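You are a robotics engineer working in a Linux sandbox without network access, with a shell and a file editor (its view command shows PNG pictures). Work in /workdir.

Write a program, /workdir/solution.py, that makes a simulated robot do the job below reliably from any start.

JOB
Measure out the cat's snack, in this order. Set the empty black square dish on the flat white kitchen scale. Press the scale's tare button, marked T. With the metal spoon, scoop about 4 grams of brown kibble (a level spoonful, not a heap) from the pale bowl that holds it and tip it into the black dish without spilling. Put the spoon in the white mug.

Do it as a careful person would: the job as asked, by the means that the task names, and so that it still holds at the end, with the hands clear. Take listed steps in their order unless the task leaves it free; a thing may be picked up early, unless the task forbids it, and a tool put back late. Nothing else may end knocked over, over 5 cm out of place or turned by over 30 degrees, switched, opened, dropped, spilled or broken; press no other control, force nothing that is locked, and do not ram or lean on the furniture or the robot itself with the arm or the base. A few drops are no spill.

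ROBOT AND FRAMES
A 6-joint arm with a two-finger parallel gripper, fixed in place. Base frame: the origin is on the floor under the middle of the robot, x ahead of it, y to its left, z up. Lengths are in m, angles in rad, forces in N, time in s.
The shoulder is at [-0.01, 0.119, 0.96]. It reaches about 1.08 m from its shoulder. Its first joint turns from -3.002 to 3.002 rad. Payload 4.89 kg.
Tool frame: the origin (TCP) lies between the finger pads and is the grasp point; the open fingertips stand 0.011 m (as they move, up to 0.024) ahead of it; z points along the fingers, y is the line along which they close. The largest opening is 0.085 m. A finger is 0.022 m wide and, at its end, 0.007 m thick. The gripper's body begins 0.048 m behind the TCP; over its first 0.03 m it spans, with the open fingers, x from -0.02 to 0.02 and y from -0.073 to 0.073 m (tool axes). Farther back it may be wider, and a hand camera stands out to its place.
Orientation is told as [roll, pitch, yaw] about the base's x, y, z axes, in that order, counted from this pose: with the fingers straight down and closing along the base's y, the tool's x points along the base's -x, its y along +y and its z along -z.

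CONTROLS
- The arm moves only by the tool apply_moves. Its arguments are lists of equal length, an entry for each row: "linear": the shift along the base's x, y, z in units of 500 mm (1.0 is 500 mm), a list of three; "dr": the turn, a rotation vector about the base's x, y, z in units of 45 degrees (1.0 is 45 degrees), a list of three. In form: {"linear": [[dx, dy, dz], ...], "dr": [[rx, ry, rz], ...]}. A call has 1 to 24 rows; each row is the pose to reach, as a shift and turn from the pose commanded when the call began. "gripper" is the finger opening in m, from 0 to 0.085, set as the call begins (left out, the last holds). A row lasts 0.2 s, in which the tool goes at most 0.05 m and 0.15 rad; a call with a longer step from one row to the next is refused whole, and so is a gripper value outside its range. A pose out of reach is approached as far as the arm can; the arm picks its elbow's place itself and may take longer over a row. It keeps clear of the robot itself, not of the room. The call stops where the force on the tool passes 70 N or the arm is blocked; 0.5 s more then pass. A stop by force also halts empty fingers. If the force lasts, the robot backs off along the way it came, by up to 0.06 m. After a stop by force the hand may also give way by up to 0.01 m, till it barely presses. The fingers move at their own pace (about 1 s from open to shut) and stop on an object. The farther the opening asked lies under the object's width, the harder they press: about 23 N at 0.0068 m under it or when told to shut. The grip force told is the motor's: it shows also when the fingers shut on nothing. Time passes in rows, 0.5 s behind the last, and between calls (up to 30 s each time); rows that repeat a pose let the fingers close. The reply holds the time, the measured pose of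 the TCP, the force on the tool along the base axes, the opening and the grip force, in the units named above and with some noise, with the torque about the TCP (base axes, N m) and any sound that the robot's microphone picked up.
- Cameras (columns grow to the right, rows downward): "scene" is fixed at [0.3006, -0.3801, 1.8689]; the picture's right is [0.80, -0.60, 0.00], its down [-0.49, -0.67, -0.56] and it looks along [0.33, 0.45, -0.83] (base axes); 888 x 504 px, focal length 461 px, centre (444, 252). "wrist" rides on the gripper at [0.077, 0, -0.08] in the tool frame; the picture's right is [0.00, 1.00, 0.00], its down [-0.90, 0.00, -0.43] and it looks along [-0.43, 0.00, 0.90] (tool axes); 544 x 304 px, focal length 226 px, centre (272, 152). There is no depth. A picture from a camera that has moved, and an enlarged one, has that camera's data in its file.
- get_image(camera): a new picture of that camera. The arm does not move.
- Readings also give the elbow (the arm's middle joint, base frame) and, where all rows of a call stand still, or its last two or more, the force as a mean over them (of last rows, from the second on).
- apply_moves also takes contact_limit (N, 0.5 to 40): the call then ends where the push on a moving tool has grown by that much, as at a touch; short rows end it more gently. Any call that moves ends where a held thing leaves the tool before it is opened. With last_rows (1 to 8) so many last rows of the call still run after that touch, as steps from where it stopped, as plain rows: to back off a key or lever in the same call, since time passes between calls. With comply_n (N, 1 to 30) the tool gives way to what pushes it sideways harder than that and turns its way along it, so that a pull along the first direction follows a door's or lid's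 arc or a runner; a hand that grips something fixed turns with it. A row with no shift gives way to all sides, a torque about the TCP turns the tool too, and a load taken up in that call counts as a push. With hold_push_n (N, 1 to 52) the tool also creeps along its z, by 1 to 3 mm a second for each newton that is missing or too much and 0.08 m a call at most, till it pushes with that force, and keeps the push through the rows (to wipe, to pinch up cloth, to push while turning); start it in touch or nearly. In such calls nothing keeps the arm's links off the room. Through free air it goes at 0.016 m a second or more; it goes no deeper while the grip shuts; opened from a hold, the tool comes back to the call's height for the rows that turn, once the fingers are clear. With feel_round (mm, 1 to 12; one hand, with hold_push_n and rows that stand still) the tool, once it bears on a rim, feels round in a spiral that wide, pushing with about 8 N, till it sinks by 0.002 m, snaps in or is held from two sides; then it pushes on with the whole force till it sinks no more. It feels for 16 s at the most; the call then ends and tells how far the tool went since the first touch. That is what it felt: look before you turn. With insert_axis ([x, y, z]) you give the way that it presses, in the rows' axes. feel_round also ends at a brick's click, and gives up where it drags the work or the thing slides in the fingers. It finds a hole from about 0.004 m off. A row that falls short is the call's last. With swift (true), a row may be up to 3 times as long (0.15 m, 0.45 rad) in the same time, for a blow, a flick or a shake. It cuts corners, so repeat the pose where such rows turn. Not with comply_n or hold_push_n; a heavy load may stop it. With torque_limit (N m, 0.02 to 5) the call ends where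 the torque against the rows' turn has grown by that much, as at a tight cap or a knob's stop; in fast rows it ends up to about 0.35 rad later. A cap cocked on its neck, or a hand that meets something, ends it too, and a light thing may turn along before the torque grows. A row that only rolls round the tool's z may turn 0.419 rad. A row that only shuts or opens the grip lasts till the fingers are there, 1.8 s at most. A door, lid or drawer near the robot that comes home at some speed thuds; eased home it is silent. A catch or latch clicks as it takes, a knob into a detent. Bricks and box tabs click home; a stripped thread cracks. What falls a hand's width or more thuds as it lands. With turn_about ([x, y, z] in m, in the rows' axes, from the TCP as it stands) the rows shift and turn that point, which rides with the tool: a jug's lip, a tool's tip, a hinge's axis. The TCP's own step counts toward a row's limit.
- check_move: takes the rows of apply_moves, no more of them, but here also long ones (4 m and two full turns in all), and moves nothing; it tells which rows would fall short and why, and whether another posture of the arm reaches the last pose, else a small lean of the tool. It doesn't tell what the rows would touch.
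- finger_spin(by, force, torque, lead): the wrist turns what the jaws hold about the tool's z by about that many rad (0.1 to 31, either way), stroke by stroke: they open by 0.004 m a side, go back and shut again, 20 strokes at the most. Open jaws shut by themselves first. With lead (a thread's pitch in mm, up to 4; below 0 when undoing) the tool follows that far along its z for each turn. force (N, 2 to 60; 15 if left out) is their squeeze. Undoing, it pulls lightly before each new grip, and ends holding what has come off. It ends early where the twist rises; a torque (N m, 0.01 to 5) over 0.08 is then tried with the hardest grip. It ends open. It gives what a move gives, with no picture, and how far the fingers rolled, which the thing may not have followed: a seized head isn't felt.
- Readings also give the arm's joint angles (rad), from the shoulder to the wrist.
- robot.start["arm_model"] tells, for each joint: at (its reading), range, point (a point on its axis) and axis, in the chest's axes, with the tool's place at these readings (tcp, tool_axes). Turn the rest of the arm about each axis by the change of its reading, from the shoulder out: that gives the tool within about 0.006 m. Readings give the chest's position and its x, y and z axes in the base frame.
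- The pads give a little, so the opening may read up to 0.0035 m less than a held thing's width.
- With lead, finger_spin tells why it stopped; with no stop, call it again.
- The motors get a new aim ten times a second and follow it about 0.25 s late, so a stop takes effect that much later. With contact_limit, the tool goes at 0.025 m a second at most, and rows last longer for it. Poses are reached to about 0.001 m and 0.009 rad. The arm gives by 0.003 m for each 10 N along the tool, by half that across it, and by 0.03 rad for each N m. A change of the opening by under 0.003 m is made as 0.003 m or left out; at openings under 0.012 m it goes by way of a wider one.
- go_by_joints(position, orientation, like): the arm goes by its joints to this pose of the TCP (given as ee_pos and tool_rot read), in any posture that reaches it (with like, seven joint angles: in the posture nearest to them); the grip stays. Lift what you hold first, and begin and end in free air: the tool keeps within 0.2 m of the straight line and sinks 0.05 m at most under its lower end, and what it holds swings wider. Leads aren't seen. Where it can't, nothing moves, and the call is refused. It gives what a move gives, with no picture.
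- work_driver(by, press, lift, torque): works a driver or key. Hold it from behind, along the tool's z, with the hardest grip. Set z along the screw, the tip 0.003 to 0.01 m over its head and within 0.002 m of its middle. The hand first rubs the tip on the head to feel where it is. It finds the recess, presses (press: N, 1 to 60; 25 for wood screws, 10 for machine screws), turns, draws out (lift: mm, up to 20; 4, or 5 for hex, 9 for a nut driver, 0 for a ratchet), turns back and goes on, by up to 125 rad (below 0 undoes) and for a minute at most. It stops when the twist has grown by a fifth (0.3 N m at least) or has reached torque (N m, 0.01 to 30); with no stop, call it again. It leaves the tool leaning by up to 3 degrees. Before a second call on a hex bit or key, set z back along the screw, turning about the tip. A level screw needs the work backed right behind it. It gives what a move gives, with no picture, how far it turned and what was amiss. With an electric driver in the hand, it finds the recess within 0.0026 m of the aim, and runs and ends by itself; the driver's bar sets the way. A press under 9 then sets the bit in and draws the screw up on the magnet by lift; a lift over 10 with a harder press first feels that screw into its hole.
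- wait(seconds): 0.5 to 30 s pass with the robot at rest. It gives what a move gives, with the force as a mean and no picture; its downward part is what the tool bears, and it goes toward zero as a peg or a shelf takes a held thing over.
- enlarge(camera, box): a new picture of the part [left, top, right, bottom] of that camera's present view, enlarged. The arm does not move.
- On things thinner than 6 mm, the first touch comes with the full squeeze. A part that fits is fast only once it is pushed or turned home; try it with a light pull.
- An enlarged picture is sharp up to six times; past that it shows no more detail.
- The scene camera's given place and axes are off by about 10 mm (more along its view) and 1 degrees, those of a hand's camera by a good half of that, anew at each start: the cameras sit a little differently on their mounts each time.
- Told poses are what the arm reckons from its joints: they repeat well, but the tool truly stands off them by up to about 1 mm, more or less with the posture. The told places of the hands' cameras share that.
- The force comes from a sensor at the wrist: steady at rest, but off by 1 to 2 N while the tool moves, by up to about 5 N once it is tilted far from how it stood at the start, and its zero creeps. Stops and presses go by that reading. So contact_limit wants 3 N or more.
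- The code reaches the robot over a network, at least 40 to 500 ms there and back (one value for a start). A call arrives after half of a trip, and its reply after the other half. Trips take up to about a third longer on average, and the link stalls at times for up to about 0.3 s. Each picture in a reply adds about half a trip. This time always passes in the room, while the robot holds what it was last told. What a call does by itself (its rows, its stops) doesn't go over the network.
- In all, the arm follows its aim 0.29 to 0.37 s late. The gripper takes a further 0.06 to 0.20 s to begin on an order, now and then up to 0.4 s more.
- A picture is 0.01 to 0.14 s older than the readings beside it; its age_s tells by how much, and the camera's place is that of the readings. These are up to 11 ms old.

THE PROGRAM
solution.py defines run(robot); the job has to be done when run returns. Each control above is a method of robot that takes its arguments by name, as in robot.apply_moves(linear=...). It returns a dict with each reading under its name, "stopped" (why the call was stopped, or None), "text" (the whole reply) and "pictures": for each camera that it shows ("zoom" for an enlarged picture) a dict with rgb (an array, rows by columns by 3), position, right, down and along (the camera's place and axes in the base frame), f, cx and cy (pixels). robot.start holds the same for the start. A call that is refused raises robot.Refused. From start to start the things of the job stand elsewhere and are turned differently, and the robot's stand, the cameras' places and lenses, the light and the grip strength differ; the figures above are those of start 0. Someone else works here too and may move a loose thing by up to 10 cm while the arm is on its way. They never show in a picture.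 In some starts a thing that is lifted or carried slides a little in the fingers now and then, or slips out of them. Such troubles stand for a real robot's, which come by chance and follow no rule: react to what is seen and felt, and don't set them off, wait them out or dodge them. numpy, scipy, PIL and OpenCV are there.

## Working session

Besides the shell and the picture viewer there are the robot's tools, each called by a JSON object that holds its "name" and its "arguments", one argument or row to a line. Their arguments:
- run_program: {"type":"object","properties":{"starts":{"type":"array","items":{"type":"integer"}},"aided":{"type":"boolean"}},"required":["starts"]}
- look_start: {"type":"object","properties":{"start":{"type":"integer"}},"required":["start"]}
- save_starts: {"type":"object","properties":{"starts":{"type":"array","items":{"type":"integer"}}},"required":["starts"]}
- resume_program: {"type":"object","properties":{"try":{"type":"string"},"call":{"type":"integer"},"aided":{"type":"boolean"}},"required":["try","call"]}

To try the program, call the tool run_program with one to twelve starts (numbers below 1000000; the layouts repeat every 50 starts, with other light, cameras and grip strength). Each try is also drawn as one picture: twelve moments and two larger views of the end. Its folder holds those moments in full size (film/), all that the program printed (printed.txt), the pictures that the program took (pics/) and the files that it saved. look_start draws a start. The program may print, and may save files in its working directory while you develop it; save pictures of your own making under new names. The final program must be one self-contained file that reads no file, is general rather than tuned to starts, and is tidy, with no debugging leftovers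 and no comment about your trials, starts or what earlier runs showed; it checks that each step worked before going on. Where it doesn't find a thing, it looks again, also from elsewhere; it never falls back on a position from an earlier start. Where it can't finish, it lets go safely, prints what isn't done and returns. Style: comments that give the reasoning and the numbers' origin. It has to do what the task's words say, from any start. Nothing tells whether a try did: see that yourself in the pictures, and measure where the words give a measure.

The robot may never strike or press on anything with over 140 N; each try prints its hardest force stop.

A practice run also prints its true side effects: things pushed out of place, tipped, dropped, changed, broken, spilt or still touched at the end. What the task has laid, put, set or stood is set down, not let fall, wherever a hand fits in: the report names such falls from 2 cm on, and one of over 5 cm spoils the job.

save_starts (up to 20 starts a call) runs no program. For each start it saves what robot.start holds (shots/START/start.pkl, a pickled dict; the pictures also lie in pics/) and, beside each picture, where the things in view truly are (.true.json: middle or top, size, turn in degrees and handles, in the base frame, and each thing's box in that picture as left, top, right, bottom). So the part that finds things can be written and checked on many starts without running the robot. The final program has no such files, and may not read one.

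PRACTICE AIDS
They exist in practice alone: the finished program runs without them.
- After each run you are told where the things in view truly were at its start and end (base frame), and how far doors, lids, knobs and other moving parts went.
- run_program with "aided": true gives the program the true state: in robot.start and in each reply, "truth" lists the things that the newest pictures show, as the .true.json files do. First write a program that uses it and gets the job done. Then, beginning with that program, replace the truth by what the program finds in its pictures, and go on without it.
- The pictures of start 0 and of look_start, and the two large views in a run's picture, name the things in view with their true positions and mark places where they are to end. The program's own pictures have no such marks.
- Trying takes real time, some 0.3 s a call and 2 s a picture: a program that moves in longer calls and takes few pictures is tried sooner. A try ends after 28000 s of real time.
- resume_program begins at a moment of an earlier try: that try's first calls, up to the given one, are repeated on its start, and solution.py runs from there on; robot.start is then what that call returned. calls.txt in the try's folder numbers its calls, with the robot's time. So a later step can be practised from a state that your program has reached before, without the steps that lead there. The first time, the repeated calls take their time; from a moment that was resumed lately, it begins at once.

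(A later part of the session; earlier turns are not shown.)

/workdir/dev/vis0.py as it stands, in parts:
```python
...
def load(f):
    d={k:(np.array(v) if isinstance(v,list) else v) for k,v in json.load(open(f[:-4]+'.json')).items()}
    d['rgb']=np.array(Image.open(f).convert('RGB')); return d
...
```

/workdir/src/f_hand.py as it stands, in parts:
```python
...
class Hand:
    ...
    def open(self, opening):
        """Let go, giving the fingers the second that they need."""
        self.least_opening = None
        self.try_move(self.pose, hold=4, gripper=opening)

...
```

{"name": "run_program", "arguments": {
  "starts": [133,183,283,333,88,86,81,89]
}}

```text
start 133: the program ran to its end; ended at 212 s after 126 calls; force stops 0; side effects: none; picture: runs/039_start133/film.png
truly, at the start (base frame, m): feeder dish middle [0.519, 0.327, 0.932], turned -106.0 degrees; kitchen scale pan top [0.692, 0.253, 0.928], turned -45.0 degrees; kitchen scale tare button middle [0.657, 0.141, 0.929], slid to -0.0 (shut 0.0, open 0.002); dessert spoon middle [0.221, 0.671, 0.914], turned -151.0 degrees; cat bowl middle [0.393, 0.426, 0.932], turned 134.0 degrees; mug middle [0.383, 0.77, 0.96], turned -75.0 degrees; frother lid middle [0.661, 0.449, 1.098], turned -65.0 degrees; frothing jug middle [0.651, 0.47, 1.022], turned -65.0 degrees; milk frother start button middle [0.605, 0.423, 0.941], slid to -0.0 (shut 0.0, open 0.002); kettle lid middle [0.53, 0.697, 1.125], turned to -0.0 degrees (shut 0.0, open 82.0)
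truly, at the end (base frame, m): feeder dish middle [0.691, 0.254, 0.95], turned -135.0 degrees; kitchen scale pan top [0.692, 0.253, 0.928], turned -45.0 degrees; kitchen scale tare button middle [0.657, 0.141, 0.929], slid to -0.0 (shut 0.0, open 0.002); cat bowl middle [0.393, 0.426, 0.932], turned 134.0 degrees; mug middle [0.383, 0.771, 0.96], turned -75.0 degrees; kitchen scale middle [0.679, 0.24, 0.919], turned -45.0 degrees; microwave door middle [0.853, 0.275, 1.046], turned to 0.0 degrees (shut 0.0, open 100.0); frother lid middle [0.661, 0.449, 1.098], turned -65.0 degrees; match box middle [0.82, 0.41, 1.184], turned 35.0 degrees; frothing jug middle [0.651, 0.47, 1.022], turned -65.0 degrees; milk frother start button middle [0.605, 0.423, 0.941], slid to -0.0 (shut 0.0, open 0.002); chocolate gift box middle [0.849, 0.085, 0.942], turned -49.0 degrees; milk frother middle [0.661, 0.449, 0.939], turned -65.0 degrees; microwave power dial middle [0.996, 0.093, 1.097], turned to 180.0 degrees (shut 0.0, open 180.0); microwave timer dial middle [0.996, 0.093, 1.004], turned to 0.0 degrees (shut 0.0, open 300.0); popcorn bag middle [1.009, 0.377, 1.212]
truly, parts that move: kitchen scale tare button slides from 0 (shut) to 2 (open) mm: -0 at the start, -0 to 1.2 on the way, -0 at the end; milk frother start button slides from 0 (shut) to 2 (open) mm: -0 at the start, -0 to -0 on the way, -0 at the end; kettle lid turns from 0 (shut) to 82 (open) degrees: -0 at the start, -0 to -0 on the way, -0 at the end; washing machine soap drawer slides from 0 (shut) to 200 (open) mm: 0 at the start, 0 to 0 on the way, 0 at the end; microwave door turns from 0 (shut) to 100 (open) degrees: 0 at the start, 0 to 0 on the way, 0 at the end; microwave power dial turns from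 0 (shut) to 180 (open) degrees: 180 at the start, 180 to 180 on the way, 180 at the end; microwave turntable turns from 0 (shut) to 90 (open) degrees: 0 at the start, 0 to 0 on the way, 0 at the end; microwave timer dial turns from 0 (shut) to 300 (open) degrees: 0 at the start, 0 to 0 on the way, 0 at the end
Done: the scale shows 4 g, and the spoon is in the mug.
counts [10, 9]

start 183: the program ran to its end; ended at 148 s after 84 calls; force stops 0; side effects: none; picture: runs/039_start183/film.png
truly, at the start (base frame, m): feeder dish middle [0.519, 0.327, 0.932], turned -106.0 degrees; kitchen scale pan top [0.692, 0.253, 0.928], turned -45.0 degrees; dessert spoon middle [0.221, 0.671, 0.914], turned -151.0 degrees; cat bowl middle [0.393, 0.426, 0.932], turned 134.0 degrees; mug middle [0.383, 0.77, 0.96], turned -75.0 degrees; kettle lid middle [0.53, 0.697, 1.125], turned to -0.0 degrees (shut 0.0, open 82.0); frother lid middle [0.661, 0.449, 1.098], turned -65.0 degrees; kettle middle [0.503, 0.702, 1.024], turned 170.0 degrees; milk frother start button middle [0.605, 0.423, 0.941], slid to -0.0 (shut 0.0, open 0.002); frothing jug middle [0.651, 0.47, 1.022], turned -65.0 degrees
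truly, at the end (base frame, m): feeder dish middle [0.69, 0.253, 0.95], turned -135.0 degrees; dessert spoon middle [0.261, 0.556, 0.914], turned -135.0 degrees; cat bowl middle [0.392, 0.426, 0.932], turned 133.0 degrees; mug middle [0.383, 0.77, 0.96], turned -75.0 degrees; kettle middle [0.503, 0.702, 1.024], turned 170.0 degrees; kettle lid middle [0.53, 0.697, 1.125], turned to -0.0 degrees (shut 0.0, open 82.0); small tray middle [0.371, 0.81, 0.916], turned -40.0 degrees; kettle base middle [0.534, 0.697, 0.921], turned 170.0 degrees; kettle switch middle [0.496, 0.802, 0.948], turned to 0.0 degrees (shut 0.0, open 14.0); milk frother start button middle [0.605, 0.423, 0.941], slid to -0.0 (shut 0.0, open 0.002); frothing jug middle [0.651, 0.47, 1.022], turned -65.0 degrees; frother lid middle [0.661, 0.449, 1.098], turned -65.0 degrees; milk frother middle [0.661, 0.449, 0.939], turned -65.0 degrees
truly, parts that move: kettle lid turns from 0 (shut) to 82 (open) degrees: -0 at the start, -0 to -0 on the way, -0 at the end; milk frother start button slides from 0 (shut) to 2 (open) mm: -0 at the start, -0 to -0 on the way, -0 at the end; washing machine soap drawer slides from 0 (shut) to 200 (open) mm: 0 at the start, 0 to 0 on the way, 0 at the end; microwave door turns from 0 (shut) to 100 (open) degrees: 0 at the start, 0 to 0 on the way, 0 at the end; microwave power dial turns from 0 (shut) to 180 (open) degrees: 180 at the start, 180 to 180 on the way, 180 at the end; kitchen scale tare button slides from 0 (shut) to 2 (open) mm: -0 at the start, -0 to 0.9 on the way, -0 at the end; microwave timer dial turns from 0 (shut) to 300 (open) degrees: 0 at the start, 0 to 0 on the way, 0 at the end; microwave turntable turns from 0 (shut) to 90 (open) degrees: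 0 at the start, 0 to 0 on the way, 0 at the end
Stopping: the arm was stopped on its way.
Not done: measuring out 4 g of kibble; putting the spoon in the mug. The scale last showed 0 g.
counts []

start 283: the program ran to its end; ended at 305 s after 186 calls; force stops 0; side effects: none; picture: runs/039_start283/film.png
truly, at the start (base frame, m): feeder dish middle [0.519, 0.327, 0.932], turned -106.0 degrees; kitchen scale pan top [0.691, 0.253, 0.928], turned -45.0 degrees; kitchen scale tare button middle [0.657, 0.141, 0.929], slid to -0.0 (shut 0.0, open 0.002); dessert spoon middle [0.221, 0.672, 0.914], turned -151.0 degrees; cat bowl middle [0.393, 0.426, 0.932], turned 134.0 degrees; mug middle [0.383, 0.771, 0.96], turned -75.0 degrees; frother lid middle [0.661, 0.449, 1.098], turned -65.0 degrees; kettle lid middle [0.53, 0.697, 1.125], turned to -0.0 degrees (shut 0.0, open 82.0); frothing jug middle [0.651, 0.47, 1.022], turned -65.0 degrees; milk frother start button middle [0.605, 0.423, 0.941], slid to -0.0 (shut 0.0, open 0.002); kettle middle [0.503, 0.703, 1.024], turned 170.0 degrees; milk frother middle [0.661, 0.449, 0.939], turned -65.0 degrees
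truly, at the end (base frame, m): feeder dish middle [0.691, 0.254, 0.95], turned -135.0 degrees; kitchen scale pan top [0.691, 0.253, 0.928], turned -45.0 degrees; kitchen scale tare button middle [0.657, 0.141, 0.929], slid to -0.0 (shut 0.0, open 0.002); cat bowl middle [0.393, 0.426, 0.932], turned 134.0 degrees; kitchen scale middle [0.679, 0.241, 0.919], turned -45.0 degrees; microwave door middle [0.853, 0.276, 1.046], turned to 0.0 degrees (shut 0.0, open 100.0); frother lid middle [0.661, 0.449, 1.098], turned -65.0 degrees; match box middle [0.82, 0.41, 1.184], turned 35.0 degrees; frothing jug middle [0.651, 0.47, 1.022], turned -65.0 degrees; milk frother start button middle [0.605, 0.423, 0.941], slid to -0.0 (shut 0.0, open 0.002); chocolate gift box middle [0.848, 0.085, 0.942], turned -49.0 degrees; milk frother middle [0.661, 0.449, 0.939], turned -65.0 degrees; microwave power dial middle [0.996, 0.094, 1.097], turned to 180.0 degrees (shut 0.0, open 180.0); microwave timer dial middle [0.996, 0.094, 1.004], turned to 0.0 degrees (shut 0.0, open 300.0); washing machine power button middle [0.59, 0.21, 0.748], slid to -0.0 (shut 0.0, open 0.002); popcorn bag middle [1.009, 0.377, 1.212]
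truly, parts that move: kitchen scale tare button slides from 0 (shut) to 2 (open) mm: -0 at the start, -0 to 1.2 on the way, -0 at the end; kettle lid turns from 0 (shut) to 82 (open) degrees: -0 at the start, -0 to -0 on the way, -0 at the end; milk frother start button slides from 0 (shut) to 2 (open) mm: -0 at the start, -0 to -0 on the way, -0 at the end; washing machine soap drawer slides from 0 (shut) to 200 (open) mm: 0 at the start, 0 to 0 on the way, 0 at the end; microwave door turns from 0 (shut) to 100 (open) degrees: 0 at the start, 0 to 0 on the way, 0 at the end; washing machine power button slides from 0 (shut) to 2 (open) mm: -0 at the start, -0 to -0 on the way, -0 at the end; microwave power dial turns from 0 (shut) to 180 (open) degrees: 180 at the start, 180 to 180 on the way, 180 at the end; washing machine program dial turns from 0 (shut) to 315 (open) degrees: 0 at the start, 0 to 0 on the way, 0 at the end
Done: the scale shows 4 g, and the spoon is in the mug.
counts [5, 10, 10, 12, 3, 10, 8]

start 333: the program ran to its end; ended at 299 s after 164 calls; force stops 0; side effects: none; picture: runs/039_start333/film.png
truly, at the start (base frame, m): feeder dish middle [0.519, 0.327, 0.932], turned -106.0 degrees; kitchen scale pan top [0.691, 0.253, 0.928], turned -45.0 degrees; kitchen scale tare button middle [0.657, 0.141, 0.929], slid to -0.0 (shut 0.0, open 0.002); dessert spoon middle [0.221, 0.672, 0.914], turned -151.0 degrees; cat bowl middle [0.393, 0.426, 0.932], turned 134.0 degrees; mug middle [0.383, 0.771, 0.96], turned -75.0 degrees
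truly, at the end (base frame, m): feeder dish middle [0.691, 0.254, 0.95], turned -135.0 degrees; kitchen scale pan top [0.691, 0.253, 0.928], turned -45.0 degrees; kitchen scale tare button middle [0.657, 0.141, 0.929], slid to -0.0 (shut 0.0, open 0.002); dessert spoon middle [0.395, 0.801, 0.995], turned 48.0 degrees; cat bowl middle [0.393, 0.426, 0.932], turned 134.0 degrees; mug middle [0.383, 0.771, 0.96], turned -75.0 degrees; kitchen scale middle [0.679, 0.241, 0.919], turned -45.0 degrees; microwave door middle [0.853, 0.276, 1.046], turned to 0.0 degrees (shut 0.0, open 100.0); frother lid middle [0.661, 0.449, 1.098], turned -65.0 degrees; match box middle [0.82, 0.41, 1.184], turned 35.0 degrees; frothing jug middle [0.651, 0.47, 1.022], turned -65.0 degrees; milk frother start button middle [0.605, 0.423, 0.941], slid to -0.0 (shut 0.0, open 0.002); chocolate gift box middle [0.848, 0.085, 0.942], turned -49.0 degrees; milk frother middle [0.661, 0.449, 0.939], turned -65.0 degrees; microwave power dial middle [0.996, 0.094, 1.097], turned to 180.0 degrees (shut 0.0, open 180.0); microwave timer dial middle [0.996, 0.094, 1.004], turned to 0.0 degrees (shut 0.0, open 300.0)
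truly, parts that move: kitchen scale tare button slides from 0 (shut) to 2 (open) mm: -0 at the start, -0 to 1.2 on the way, -0 at the end; kettle lid turns from 0 (shut) to 82 (open) degrees: -0 at the start, -0 to -0 on the way, -0 at the end; milk frother start button slides from 0 (shut) to 2 (open) mm: -0 at the start, -0 to -0 on the way, -0 at the end; washing machine soap drawer slides from 0 (shut) to 200 (open) mm: 0 at the start, 0 to 0 on the way, 0 at the end; microwave door turns from 0 (shut) to 100 (open) degrees: 0 at the start, 0 to 0 on the way, 0 at the end; microwave power dial turns from 0 (shut) to 180 (open) degrees: 180 at the start, 180 to 180 on the way, 180 at the end; microwave turntable turns from 0 (shut) to 90 (open) degrees: 0 at the start, 0 to 0 on the way, 0 at the end; microwave timer dial turns from 0 (shut) to 300 (open) degrees: 0 at the start, 0 to 0 on the way, 0 at the end
Done: the scale shows 4 g, and the spoon is in the mug.
counts [10, 12, 7, 9]

start 88: the program ran to its end; ended at 284 s after 147 calls; force stops 0; side effects: none; picture: runs/039_start88/film.png
truly, at the start (base frame, m): feeder dish middle [0.531, -0.118, 0.932], turned -174.0 degrees; kitchen scale pan top [0.618, -0.36, 0.928], turned -90.0 degrees; kitchen scale tare button middle [0.514, -0.415, 0.929], slid to -0.0 (shut 0.0, open 0.002); dessert spoon middle [0.607, 0.191, 0.914], turned 43.0 degrees; cat bowl middle [0.57, 0.02, 0.932], turned -90.0 degrees; mug middle [0.766, 0.224, 0.96], turned -120.0 degrees; frother lid middle [0.735, -0.2, 1.098], turned -110.0 degrees; frothing jug middle [0.743, -0.178, 1.022], turned -110.0 degrees; milk frother start button middle [0.677, -0.179, 0.941], slid to -0.0 (shut 0.0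, open 0.002); match box middle [0.82, -0.34, 1.184], turned -10.0 degrees; kitchen scale middle [0.6, -0.36, 0.919], turned -90.0 degrees; milk frother middle [0.735, -0.2, 0.939], turned -110.0 degrees
truly, at the end (base frame, m): feeder dish middle [0.618, -0.36, 0.95], turned -179.0 degrees; kitchen scale pan top [0.618, -0.36, 0.928], turned -90.0 degrees; kitchen scale tare button middle [0.514, -0.415, 0.929], slid to -0.0 (shut 0.0, open 0.002); dessert spoon middle [0.797, 0.236, 0.995], turned -7.0 degrees; cat bowl middle [0.57, 0.02, 0.932], turned -90.0 degrees; mug middle [0.766, 0.224, 0.96], turned -120.0 degrees; kitchen scale middle [0.6, -0.36, 0.919], turned -90.0 degrees; microwave door middle [0.748, -0.459, 1.046], turned to 0.0 degrees (shut 0.0, open 100.0); frother lid middle [0.735, -0.2, 1.098], turned -110.0 degrees; match box middle [0.82, -0.34, 1.184], turned -10.0 degrees; frothing jug middle [0.743, -0.178, 1.022], turned -110.0 degrees; milk frother start button middle [0.677, -0.179, 0.941], slid to -0.0 (shut 0.0, open 0.002); chocolate gift box middle [0.61, -0.59, 0.942], turned -94.0 degrees; milk frother middle [0.735, -0.2, 0.939], turned -110.0 degrees; microwave power dial middle [0.72, -0.689, 1.097], turned to 180.0 degrees (shut 0.0, open 180.0); microwave timer dial middle [0.72, -0.689, 1.004], turned to 0.0 degrees (shut 0.0, open 300.0)
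truly, parts that move: kitchen scale tare button slides from 0 (shut) to 2 (open) mm: -0 at the start, -0 to 1.1 on the way, -0 at the end; milk frother start button slides from 0 (shut) to 2 (open) mm: -0 at the start, -0 to -0 on the way, -0 at the end; kettle lid turns from 0 (shut) to 82 (open) degrees: -0 at the start, -0 to -0 on the way, -0 at the end; kettle switch turns from 0 (shut) to 14 (open) degrees: 0 at the start, 0 to 0 on the way, 0 at the end; microwave door turns from 0 (shut) to 100 (open) degrees: 0 at the start, 0 to 0 on the way, 0 at the end; microwave turntable turns from 0 (shut) to 90 (open) degrees: 0 at the start, 0 to 0 on the way, 0 at the end; microwave timer dial turns from 0 (shut) to 300 (open) degrees: 0 at the start, 0 to 0 on the way, 0 at the end; microwave power dial turns from 0 (shut) to 180 (open) degrees: 180 at the start, 180 to 180 on the way, 180 at the end
Done: the scale shows 4 g, and the spoon is in the mug.
counts [7, 11, 10, 9]

start 86: the program ran to its end; ended at 298 s after 169 calls; force stops 0; side effects: none; picture: runs/039_start86/film.png
truly, at the start (base frame, m): feeder dish middle [0.522, -0.18, 0.932], turned -66.0 degrees; kitchen scale pan top [0.618, -0.36, 0.928], turned -90.0 degrees; kitchen scale tare button middle [0.514, -0.415, 0.929], slid to -0.0 (shut 0.0, open 0.002); dessert spoon middle [0.582, 0.3, 0.914], turned 115.0 degrees; cat bowl middle [0.539, 0.019, 0.932], turned -41.0 degrees; mug middle [0.766, 0.224, 0.96], turned -120.0 degrees
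truly, at the end (base frame, m): feeder dish middle [0.618, -0.36, 0.95], turned -90.0 degrees; kitchen scale pan top [0.618, -0.36, 0.928], turned -90.0 degrees; kitchen scale tare button middle [0.514, -0.415, 0.929], slid to -0.0 (shut 0.0, open 0.002); dessert spoon middle [0.796, 0.236, 0.995], turned -1.0 degrees; cat bowl middle [0.539, 0.019, 0.932], turned -41.0 degrees; mug middle [0.766, 0.224, 0.96], turned -120.0 degrees; kitchen scale middle [0.6, -0.36, 0.919], turned -90.0 degrees; microwave door middle [0.748, -0.459, 1.046], turned to 0.0 degrees (shut 0.0, open 100.0); frother lid middle [0.735, -0.2, 1.098], turned -110.0 degrees; match box middle [0.82, -0.34, 1.184], turned -10.0 degrees; frothing jug middle [0.743, -0.178, 1.022], turned -110.0 degrees; milk frother start button middle [0.677, -0.179, 0.941], slid to -0.0 (shut 0.0, open 0.002); chocolate gift box middle [0.61, -0.59, 0.942], turned -94.0 degrees; milk frother middle [0.735, -0.2, 0.939], turned -110.0 degrees; microwave power dial middle [0.72, -0.689, 1.097], turned to 180.0 degrees (shut 0.0, open 180.0); microwave timer dial middle [0.72, -0.689, 1.004], turned to 0.0 degrees (shut 0.0, open 300.0)
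truly, parts that move: kitchen scale tare button slides from 0 (shut) to 2 (open) mm: -0 at the start, -0 to 1.6 on the way, -0 at the end; kettle lid turns from 0 (shut) to 82 (open) degrees: -0 at the start, -0 to -0 on the way, -0 at the end; kettle switch turns from 0 (shut) to 14 (open) degrees: 0 at the start, 0 to 0 on the way, 0 at the end; milk frother start button slides from 0 (shut) to 2 (open) mm: -0 at the start, -0 to -0 on the way, -0 at the end; microwave door turns from 0 (shut) to 100 (open) degrees: 0 at the start, 0 to 0 on the way, 0 at the end; microwave turntable turns from 0 (shut) to 90 (open) degrees: 0 at the start, 0 to 0 on the way, 0 at the end; microwave timer dial turns from 0 (shut) to 300 (open) degrees: 0 at the start, 0 to 0 on the way, 0 at the end; washing machine program dial turns from 0 (shut) to 315 (open) degrees: 0 at the start, 0 to 0 on the way, 0 at the end
Looking again: the spoon is not where it was.
Done: the scale shows 4 g, and the spoon is in the mug.
counts [6, 6, 9]

start 81: the program ran to its end; ended at 204 s after 117 calls; force stops 0; side effects: none; picture: runs/039_start81/film.png
truly, at the start (base frame, m): feeder dish middle [0.586, -0.093, 0.932], turned -1.0 degrees; kitchen scale pan top [0.668, -0.26, 0.928], turned -90.0 degrees; kitchen scale tare button middle [0.564, -0.315, 0.929], slid to -0.0 (shut 0.0, open 0.002); dessert spoon middle [0.692, 0.393, 0.914], turned -160.0 degrees; cat bowl middle [0.604, 0.156, 0.932], turned -176.0 degrees; mug middle [0.816, 0.324, 0.96], turned -120.0 degrees
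truly, at the end (base frame, m): feeder dish middle [0.668, -0.26, 0.95], turned 0.0 degrees; kitchen scale pan top [0.668, -0.26, 0.928], turned -90.0 degrees; kitchen scale tare button middle [0.564, -0.315, 0.929], slid to -0.0 (shut 0.0, open 0.002); dessert spoon middle [0.847, 0.337, 0.99], turned -99.0 degrees; cat bowl middle [0.604, 0.156, 0.932], turned -176.0 degrees; mug middle [0.816, 0.324, 0.96], turned -120.0 degrees; kitchen scale middle [0.65, -0.26, 0.919], turned -90.0 degrees; microwave door middle [0.798, -0.359, 1.046], turned to 0.0 degrees (shut 0.0, open 100.0); frother lid middle [0.785, -0.1, 1.098], turned -110.0 degrees; match box middle [0.87, -0.24, 1.184], turned -10.0 degrees; frothing jug middle [0.793, -0.078, 1.022], turned -110.0 degrees; milk frother start button middle [0.727, -0.079, 0.941], slid to -0.0 (shut 0.0, open 0.002); chocolate gift box middle [0.66, -0.49, 0.942], turned -94.0 degrees; milk frother middle [0.785, -0.1, 0.939], turned -110.0 degrees; microwave power dial middle [0.77, -0.589, 1.097], turned to 180.0 degrees (shut 0.0, open 180.0); microwave timer dial middle [0.77, -0.589, 1.004], turned to 0.0 degrees (shut 0.0, open 300.0)
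truly, parts that move: kitchen scale tare button slides from 0 (shut) to 2 (open) mm: -0 at the start, -0 to 1.5 on the way, -0 at the end; kettle lid turns from 0 (shut) to 82 (open) degrees: -0 at the start, -0 to -0 on the way, -0 at the end; milk frother start button slides from 0 (shut) to 2 (open) mm: -0 at the start, -0 to -0 on the way, -0 at the end; washing machine program dial turns from 0 (shut) to 315 (open) degrees: 0 at the start, 0 to 0 on the way, 0 at the end; microwave door turns from 0 (shut) to 100 (open) degrees: 0 at the start, 0 to 0 on the way, 0 at the end; microwave power dial turns from 0 (shut) to 180 (open) degrees: 180 at the start, 180 to 180 on the way, 180 at the end; microwave timer dial turns from 0 (shut) to 300 (open) degrees: 0 at the start, 0 to 0 on the way, 0 at the end; microwave turntable turns from 0 (shut) to 90 (open) degrees: 0 at the start, 0 to 0 on the way, 0 at the end
Done: the scale shows 4 g, and the spoon is in the mug.
counts [8]

start 89: the program ran to its end; ended at 244 s after 117 calls; force stops 0; side effects: none; picture: runs/039_start89/film.png
truly, at the start (base frame, m): feeder dish middle [0.513, -0.065, 0.932], turned 173.0 degrees; kitchen scale pan top [0.618, -0.31, 0.928], turned -90.0 degrees; kitchen scale tare button middle [0.514, -0.365, 0.929], slid to -0.0 (shut 0.0, open 0.002); dessert spoon middle [0.613, 0.333, 0.914], turned -172.0 degrees; cat bowl middle [0.574, 0.093, 0.932], turned -19.0 degrees; mug middle [0.766, 0.274, 0.96], turned -120.0 degrees; frother lid middle [0.735, -0.15, 1.098], turned -110.0 degrees; frothing jug middle [0.743, -0.128, 1.022], turned -110.0 degrees; match box middle [0.82, -0.29, 1.184], turned -10.0 degrees; milk frother start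 button middle [0.677, -0.129, 0.941], slid to -0.0 (shut 0.0, open 0.002); kitchen scale middle [0.6, -0.31, 0.919], turned -90.0 degrees; milk frother middle [0.735, -0.15, 0.939], turned -110.0 degrees; microwave door middle [0.748, -0.409, 1.046], turned to 0.0 degrees (shut 0.0, open 100.0)
truly, at the end (base frame, m): feeder dish middle [0.618, -0.309, 0.95], turned 180.0 degrees; kitchen scale pan top [0.618, -0.31, 0.928], turned -90.0 degrees; kitchen scale tare button middle [0.514, -0.365, 0.929], slid to -0.0 (shut 0.0, open 0.002); dessert spoon middle [0.797, 0.287, 0.99], turned -101.0 degrees; cat bowl middle [0.574, 0.093, 0.932], turned -19.0 degrees; mug middle [0.766, 0.274, 0.96], turned -120.0 degrees; kitchen scale middle [0.6, -0.31, 0.919], turned -90.0 degrees; microwave door middle [0.748, -0.409, 1.046], turned to 0.0 degrees (shut 0.0, open 100.0); frother lid middle [0.735, -0.15, 1.098], turned -110.0 degrees; match box middle [0.82, -0.29, 1.184], turned -10.0 degrees; frothing jug middle [0.743, -0.128, 1.022], turned -110.0 degrees; milk frother start button middle [0.677, -0.129, 0.941], slid to -0.0 (shut 0.0, open 0.002); chocolate gift box middle [0.61, -0.54, 0.942], turned -94.0 degrees; milk frother middle [0.735, -0.15, 0.939], turned -110.0 degrees; microwave power dial middle [0.72, -0.639, 1.097], turned to 180.0 degrees (shut 0.0, open 180.0); microwave timer dial middle [0.72, -0.639, 1.004], turned to 0.0 degrees (shut 0.0, open 300.0)
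truly, parts that move: kitchen scale tare button slides from 0 (shut) to 2 (open) mm: -0 at the start, -0 to 1.2 on the way, -0 at the end; milk frother start button slides from 0 (shut) to 2 (open) mm: -0 at the start, -0 to -0 on the way, -0 at the end; microwave door turns from 0 (shut) to 100 (open) degrees: 0 at the start, 0 to 0 on the way, 0 at the end; kettle lid turns from 0 (shut) to 82 (open) degrees: -0 at the start, -0 to -0 on the way, -0 at the end; kettle switch turns from 0 (shut) to 14 (open) degrees: 0 at the start, 0 to 0 on the way, 0 at the end; microwave power dial turns from 0 (shut) to 180 (open) degrees: 180 at the start, 180 to 180 on the way, 180 at the end; microwave turntable turns from 0 (shut) to 90 (open) degrees: 0 at the start, 0 to 0 on the way, 0 at the end; microwave timer dial turns from 0 (shut) to 300 (open) degrees: 0 at the start, 0 to 0 on the way, 0 at the end
Done: the scale shows 4 g, and the spoon is in the mug.
counts [9]
```

```bash
cd /workdir && tail -16 runs/039_start183/trace.txt | cut -c1-220; tail -12 runs/039_start183/calls.txt; python - <<'E'
import pickle,numpy as np
np.set_printoptions(precision=3,suppress=True)
for t,j,e,a in pickle.load(open('/workdir/runs/039_start183/joints.pkl','rb'))[-14:]:
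    print(t,np.array(j),e,a)
E
```

```text
  91.4 spot spoon 0.15 -> (0.6305 0.3171 0.9106 h254.1 s1.00)
 101.7 confirm spoon -> (0.6299 0.3164 0.9106 h254.1 s1.00)
 105.1    stop: stopped in row 6: touchs [0.2287 0.6556 0.9341] [0.1 0.1 0.4]
 107.2 shut_on 0.005 0.015 -> True
 107.2   opening 0.0087 [0.62555484 0.30132406 0.9344    ]
 107.2 seat err 0.6 slide [0.  0.6 0. ] open 0.0087 True
 117.2    stop: stopped in row 9: touchs [0.3154 0.5004 0.9648] [ 0.2 -0.2  0.3]
 122.6 shut_on 0.005 0.015 -> True
 122.6   opening 0.0093 [0.57782443 0.13668002 0.95      ]
 122.6 seat err 1.5 slide [ 1.8 -0.6  0. ] open 0.0093 True
 124.5 regrip -> None
 127.0 bowl in place (0.5774 0.0226 0.9106 h0.0 s0.91)
 127.0 seat err 1.5 slide [ 1.7 -0.6 -0.1] open 0.0093 True
 132.8 bowl in place (0.5777 0.0235 0.9106 h-0.0 s0.94)
 145.0    stop: stopped in row 19: touch [0.2719 0.5447 0.9367] [ 0.7 -0.5  0. ]
 148.2 free_hand -> None
73 127.0 s apply_moves
74 127.2 s get_image
75 127.5 s enlarge
76 130.2 s apply_moves
77 132.8 s apply_moves
78 133.0 s get_image
79 136.5 s apply_moves
80 138.1 s apply_moves
81 140.4 s apply_moves
82 145.0 s apply_moves
83 146.8 s apply_moves
84 148.2 s apply_moves
117.2 [ 0.988  0.279  0.     1.731  1.951  1.869 -1.36 ] [0.119, 0.102, 1.3681] [0.577 0.13  0.965]
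119.0 [ 0.988  0.283  0.     1.724  1.939  1.869 -1.36 ] [0.1201, 0.103, 1.3681] [0.577 0.13  0.965]
120.6 [ 1.141  0.44   0.     1.625  1.754  2.253 -1.11 ] [0.129, 0.167, 1.3452] [0.578 0.137 0.95 ]
122.6 [ 1.143  0.436  0.     1.628  1.763  2.255 -1.107] [0.128, 0.1671, 1.3449] [0.578 0.137 0.95 ]
124.5 [ 1.141  0.41   0.     1.595  1.698  2.253 -1.11 ] [0.124, 0.1572, 1.3502] [0.577 0.137 0.975]
127.0 [ 0.96   0.234  0.     1.679  1.836  1.997 -1.382] [0.111, 0.0851, 1.3731] [0.579 0.086 1.015]
130.2 [ 0.49   0.134  0.     1.819  1.785  1.054 -1.911] [0.1071, 0.0331, 1.3809] [0.579 0.059 1.011]
132.8 [ 0.991  0.265  0.     1.691  1.84   2.08  -1.332] [0.115, 0.0971, 1.37] [0.577 0.086 1.001]
136.5 [ 0.546  0.131  0.     1.824  1.855  1.194 -1.829] [0.1042, 0.0348, 1.3811] [0.577 0.056 1.001]
138.1 [ 0.81   0.168  0.     1.74   1.895  1.672 -1.543] [0.1039, 0.0559, 1.379] [0.578 0.08  1.008]
140.4 [ 1.136  0.365  0.     1.559  1.766  1.983 -1.189] [0.1172, 0.1403, 1.3569] [0.578 0.192 0.987]
145.0 [ 1.136  0.412  0.     1.628  1.883  1.983 -1.189] [0.125, 0.158, 1.3489] [0.578 0.192 0.937]
146.8 [ 1.134  0.417  0.     1.62   1.868  1.981 -1.182] [0.1261, 0.1588, 1.349] [0.578 0.192 0.937]
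148.2 [ 1.134  0.325  0.     1.442  1.604  1.981 -1.183] [0.111, 0.1261, 1.3628] [0.577 0.192 1.051]
```

View /workdir/runs/039_start183/film.png

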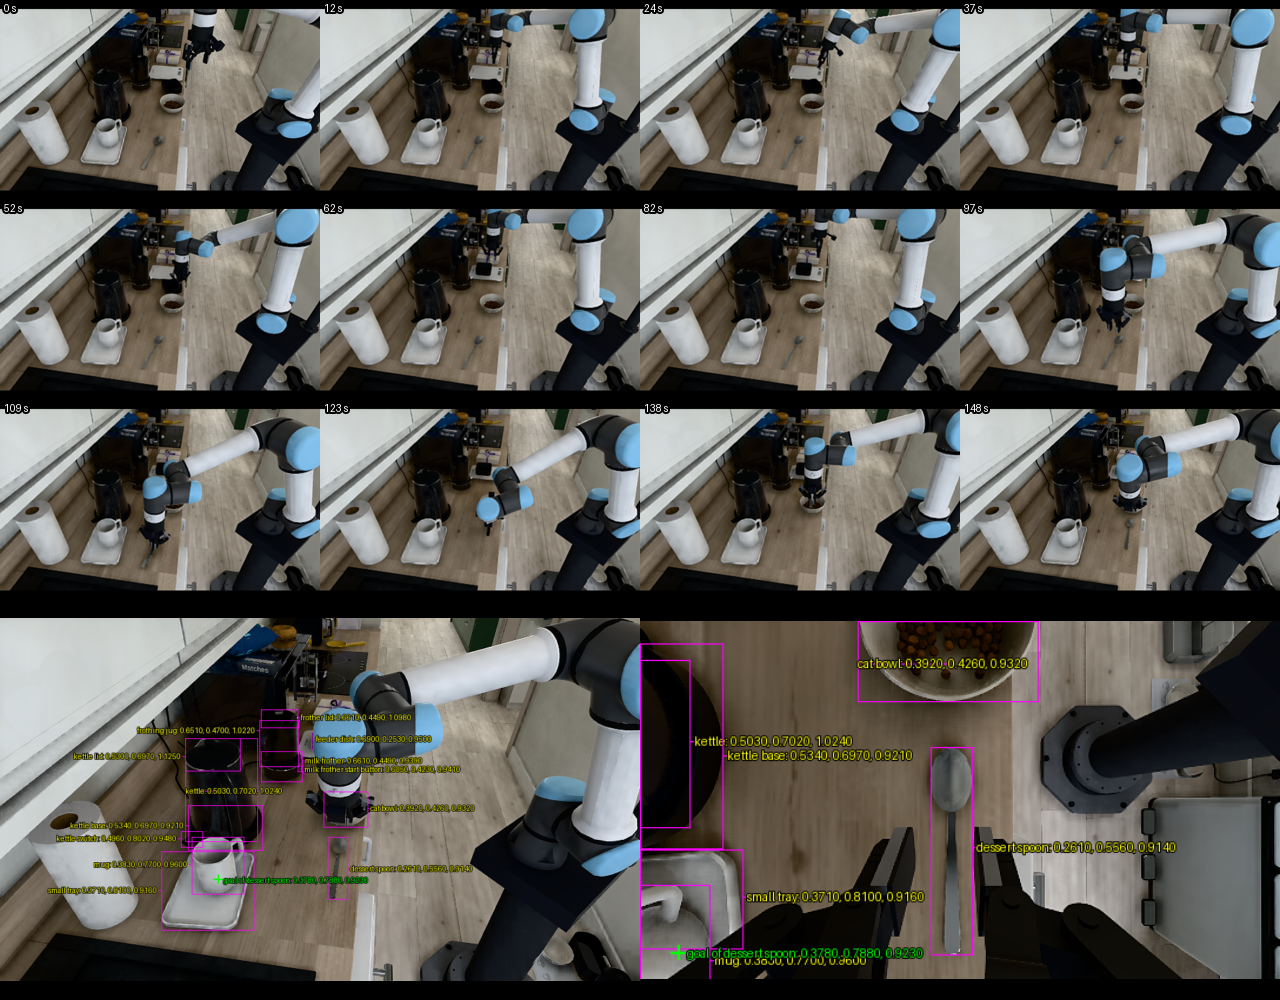

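```bash
cd /workdir && ls && cat src/f_hand.py
```

```text
build.sh
dev
pics
runs
shots
solution.py
src
start0
view


# ---------------------------------------------------------------------------------------
# The arm

# The TCP's place, and the tool's heading and dip as in tool_axes.
Pose = namedtuple("Pose", "at heading dip")


def shifted(pose, shift):
    return pose._replace(at=pose.at + shift)


class Hand:
    """Moves the tool along straight legs and takes pictures with its camera."""

    def __init__(self, robot):
        self.robot = robot
        self.facing = 0.0               # the heading of our frame's x in the base frame
        self.mount = np.zeros(6)
        self.focal = robot.start["pictures"]["wrist"]["f"]
        self.least_opening = None       # while something is held: less means it is gone
        self._note(robot.start)
        self.aim, self.aim_axes = self.at, self.axes

    def _note(self, reply):
        back, turn = turned(-self.facing), Rotation.from_euler("xyz", reply["tool_rot"])
        self.at, self.axes = back @ reply["ee_pos"], back @ turn.as_matrix() @ tool_axes(np.pi)
        self.opening = reply["opening"]
        self.joints = reply["joint angles"]
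        if self.holds and (self.opening < self.least_opening
                           or "left the" in (reply["stopped"] or "")):
            self.least_opening = None
            self.aim, self.aim_axes = self.at, self.axes
            raise Setback("the held thing slipped out")

    def turn_frame(self, heading):
        """From now on, tell everything in a frame turned by this much. Nothing moves."""
        self.facing += heading
        self.at, self.axes, self.aim, self.aim_axes = (
            turned(-heading) @ old for old in (self.at, self.axes, self.aim, self.aim_axes))

    @property
    def holds(self):
        return self.least_opening is not None

    @property
    def middle_heading(self):
        """The heading of an upright tool with the last joint in the middle of its range."""
        return np.pi + self.joints[0] - self.facing

    @property
    def pose(self):
        """The commanded pose, its heading counted so that the wrist's stop is not crossed."""
        side = np.cross(UP, self.aim_axes[:, 1])
        by_joints = self.middle_heading - self.joints[-1]
        return Pose(self.aim, by_joints + wrapped(np.arctan2(side[1], side[0]) - by_joints),
                    np.arctan2(-self.aim_axes[2, 0], -self.aim_axes[2, 2]))

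    def nearest_heading(self, heading):
        """The heading, or the nearest that the last joint's +-3.05 rad allow from here."""
        return self.middle_heading + np.clip(wrapped(heading - self.middle_heading), -3.0, 3.0)

    def try_move(self, *poses, step=0.04, turn=0.13, hold=0, **options):
        """Go through the poses, at most `step` and `turn` to a row; False if cut short."""
        rows, last = [], self.pose
        for pose in poses:
            swing = np.hypot(pose.heading - last.heading, pose.dip - last.dip)
            count = int(max(np.linalg.norm(pose.at - last.at) / step, swing / turn)) + 1
            for share in np.arange(1, count + 1) / count:
                at, heading, dip = (a + (b - a) * share for a, b in zip(last, pose))
                rows.append((at, tool_axes(heading, dip)))
            last = pose
        rows += rows[-1:] * hold
        return all(self._run(rows[i:i + 24], options) for i in range(0, len(rows), 24))

    def _run(self, rows, options):
        shifts = np.array([at - self.aim for at, _ in rows])
        turns = Rotation.from_matrix([axes @ self.aim_axes.T for _, axes in rows]).as_rotvec()
        to_base = turned(self.facing).T
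        reply = self.robot.apply_moves(linear=(shifts @ to_base / 0.5).tolist(),
                                       dr=(turns @ to_base / (45 * DEG)).tolist(), **options)
        self._note(reply)
        at, axes = rows[-1]
        lag = Rotation.from_matrix(self.axes @ axes.T).as_rotvec()
        done = (not reply["stopped"] and np.linalg.norm(self.at - at) < 0.008
                and np.linalg.norm(lag) < 0.05)
        # Rows count from the commanded pose, which is not told. After a whole move it is
        # the last row; leaning a quarter toward the reading bleeds off old errors without
        # doubling the arm's 1 mm scatter. After a stop it is where the tool stands.
        share = 0.25 if done else 1.0
        self.aim = at + share * (self.at - at)
        self.aim_axes = Rotation.from_rotvec(share * lag).as_matrix() @ axes
        return done

    def move(self, *poses, **options):
        if not self.try_move(*poses, **options):
            raise Trouble("the arm was stopped on its way")

    def touches(self, pose, limit=3, step=0.002):
        """Creep toward the pose; whether a push of `limit` newtons ended the move."""
        return not self.try_move(pose, step=step, contact_limit=limit)

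    def rise(self, height, **options):
        self.move(shifted(self.pose, height * UP), **options)

    def open(self, opening):
        """Let go, giving the fingers the second that they need."""
        self.least_opening = None
        self.try_move(self.pose, hold=4, gripper=opening)

    def shut_on(self, least, most):
        """Shut the fingers; whether they now hold something of about this thickness."""
        self.try_move(self.pose, hold=5, gripper=0.0)
        if least < self.opening < most:
            self.least_opening = least
        return self.holds

    def _view(self, reply, camera):
        """The reply's picture, less what each finger and its links hide."""
        picture = told_from(reply["pictures"][camera], self.facing)
        # The camera's told place is also the freshest reading of the tool's.
        self.axes = told_axes(picture) @ CAMERA_AXES.T
        self.at = picture["position"] - self.axes @ CAMERA_AT
        view = View(picture, self.mount)
        gap = self.opening / 2
        tip = FINGER_REACH + 0.002 - 0.013 * (self.opening / WIDE_OPEN) ** 2
        for side in (1, -1):
            pad = [(x, side * y, z) for x in (-0.013, 0.013) for y in (gap - 0.002, gap + 0.011)
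                   for z in (tip, tip - 0.04)]
            links = [(x, side * y, z) for x in (-0.016, 0.016) for y, z in
                     ((gap - 0.002, tip - 0.035), (gap + 0.02, tip - 0.035),
                      (max(gap - 0.02, 0.0), -0.05), (0.075, -0.05))]
            for part in (pad, links):
                view.hide(self.at + np.array(part) @ self.axes.T)
        return view

    def look(self):
        return self._view(self.robot.get_image(camera="wrist"), "wrist")

    @property
    def camera(self):
        """The camera's true place and axes in the tool's frame."""
        return (CAMERA_AT + CAMERA_AXES @ self.mount[:3],
                CAMERA_AXES @ Rotation.from_rotvec(self.mount[3:]).as_matrix())

    def look_closely(self, points):
        """An enlarged picture that takes in these points, as far as the camera sees them."""
        at, axes = self.camera
        local = ((points - self.at) @ self.axes - at) @ axes
        pixels = CAMERA_SIZE / 2 + self.focal * local[:, :2] / local[:, 2:]
        size = CAMERA_SIZE * np.clip((np.ptp(pixels, axis=0) / CAMERA_SIZE).max(), 0.17, 1.0)
        corner = np.clip((pixels.min(0) + pixels.max(0) - size) / 2, 0, CAMERA_SIZE - size)
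        box = [int(value) for value in (*corner, *(corner + size))]
        return self._view(self.robot.enlarge(camera="wrist", box=box), "zoom")

    def pose_to_see(self, target, pixel, distance, heading, dip):
        """The pose from which the target shows at this pixel, this far from the camera."""
        ray = np.append((np.array(pixel) - CAMERA_SIZE / 2) / self.focal, 1.0)
        offset = CAMERA_AT + CAMERA_AXES @ ray * distance / np.linalg.norm(ray)
        return Pose(target - tool_axes(heading, dip) @ offset, heading, dip)


# The spoon is pinched by its handle's edges, with the cup under the camera. A grip tells
# how far ahead of the TCP the handle's underside crosses the tool's axis, that point's
# distance from the tip, the tool's tilt against the spoon, and how far the cup may have
# slid along, across and down before the grip has to be renewed.
Grip = namedtuple("Grip", "ahead length tilt play")

# On the worktop only the pads' last 3 mm get a hold. The fingertips stand flat beside the
# handle, so that their whole width bears, at about the spoon's point of balance.
EDGE_GRIP = Grip(FINGER_REACH, 0.074, 0.0, (0.008, 0.006, 0.004))
# With room under the handle it lies 11 mm deep in the pads. The tilt keeps the tool more
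# upright when the spoon points down.
FULL_GRIP = Grip(0.013, 0.076, 25 * DEG, (0.005, 0.005, 0.004))
# Held farther back, it stands on the mug's floor with the fingers still above the rim.
# The mug is twice as wide as the cup, which allows more play.
LONG_GRIP = Grip(0.013, 0.11, 25 * DEG, (0.011, 0.006, 0.012))


class HeldSpoon:
    """Where the spoon sits in the hand: as it was gripped, plus what it has slid since."""

    def __init__(self, hand, grip):
        self.hand, self.grip = hand, grip
        sin, cos = np.sin(grip.tilt), np.cos(grip.tilt)
        self.axes = np.array([[cos, 0.0, sin], [0.0, -1.0, 0.0], [sin, 0.0, -cos]])
        self.slide = np.zeros(3)        # in the spoon's axes
        self.height_error = None

    def in_tool(self, points):
        along = np.asarray(points) + self.slide + (self.grip.length, 0.0, 0.0)
        return (0.0, 0.0, self.grip.ahead) + along @ self.axes.T

    def in_room(self, points):
        return self.hand.at + self.in_tool(points) @ self.hand.axes.T

    def own(self, view):
        """The picture just taken, in the spoon's frame."""
        return view.in_frame(self.in_room(np.zeros(3)), self.hand.axes @ self.axes)

    def pose(self, tip, heading, pitch):
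        """The tool's pose for the spoon's tip at this point, pitched down by so much."""
        dip = pitch - self.grip.tilt
        return Pose(tip - tool_axes(heading, dip) @ self.in_tool(CUP_HEIGHT * UP), heading, dip)

    def measure(self):
        """Take the slide from the cup's rim in a picture; whether the grip is still good.

        The cup's height only shows in its size. The first picture, taken while the spoon
        still lies on its support, tells how far off that reads.
        """
        box = [(x, y, CUP_HEIGHT) for x in (-0.068, 0.008) for y in (-0.025, 0.025)]
        view = self.own(self.hand.look_closely(self.in_room(box)))
        # Scooping pushes it back, and its weight makes the cup sag. It cannot rise, and the
        # pads keep it from swinging: such a fit has caught on something else.
        fits = [CUP.fit(view, (x, 0.0, z), 0.0, (0.005, 0.003, 0.002), lifted=True)
                for x in (0.0, -0.006, -0.012, 0.006) for z in (0.0, -0.012)]
        fits = [fit for fit in fits if fit.score > 0.6 and max(fit.at[2], abs(fit.at[1])) < 0.006]
        if not fits:
            return False
        found = max(fits, key=lambda fit: fit.score)
        if self.height_error is None:
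            self.height_error = found.at[2]
        self.slide += found.at - self.height_error * UP
        return bool(np.all(np.abs(self.slide) < self.grip.play))

    def hide_in(self, view, margin):
        """Mask the handle, and the cup with this margin round it."""
        rim = CUP.rings[0] + margin * CUP.normals
        view.hide(self.in_room(rim))
        view.hide(self.in_room([(x, y, 0.002) for x in (-0.05, -0.12) for y in (-0.008, 0.008)]))
        return view
```

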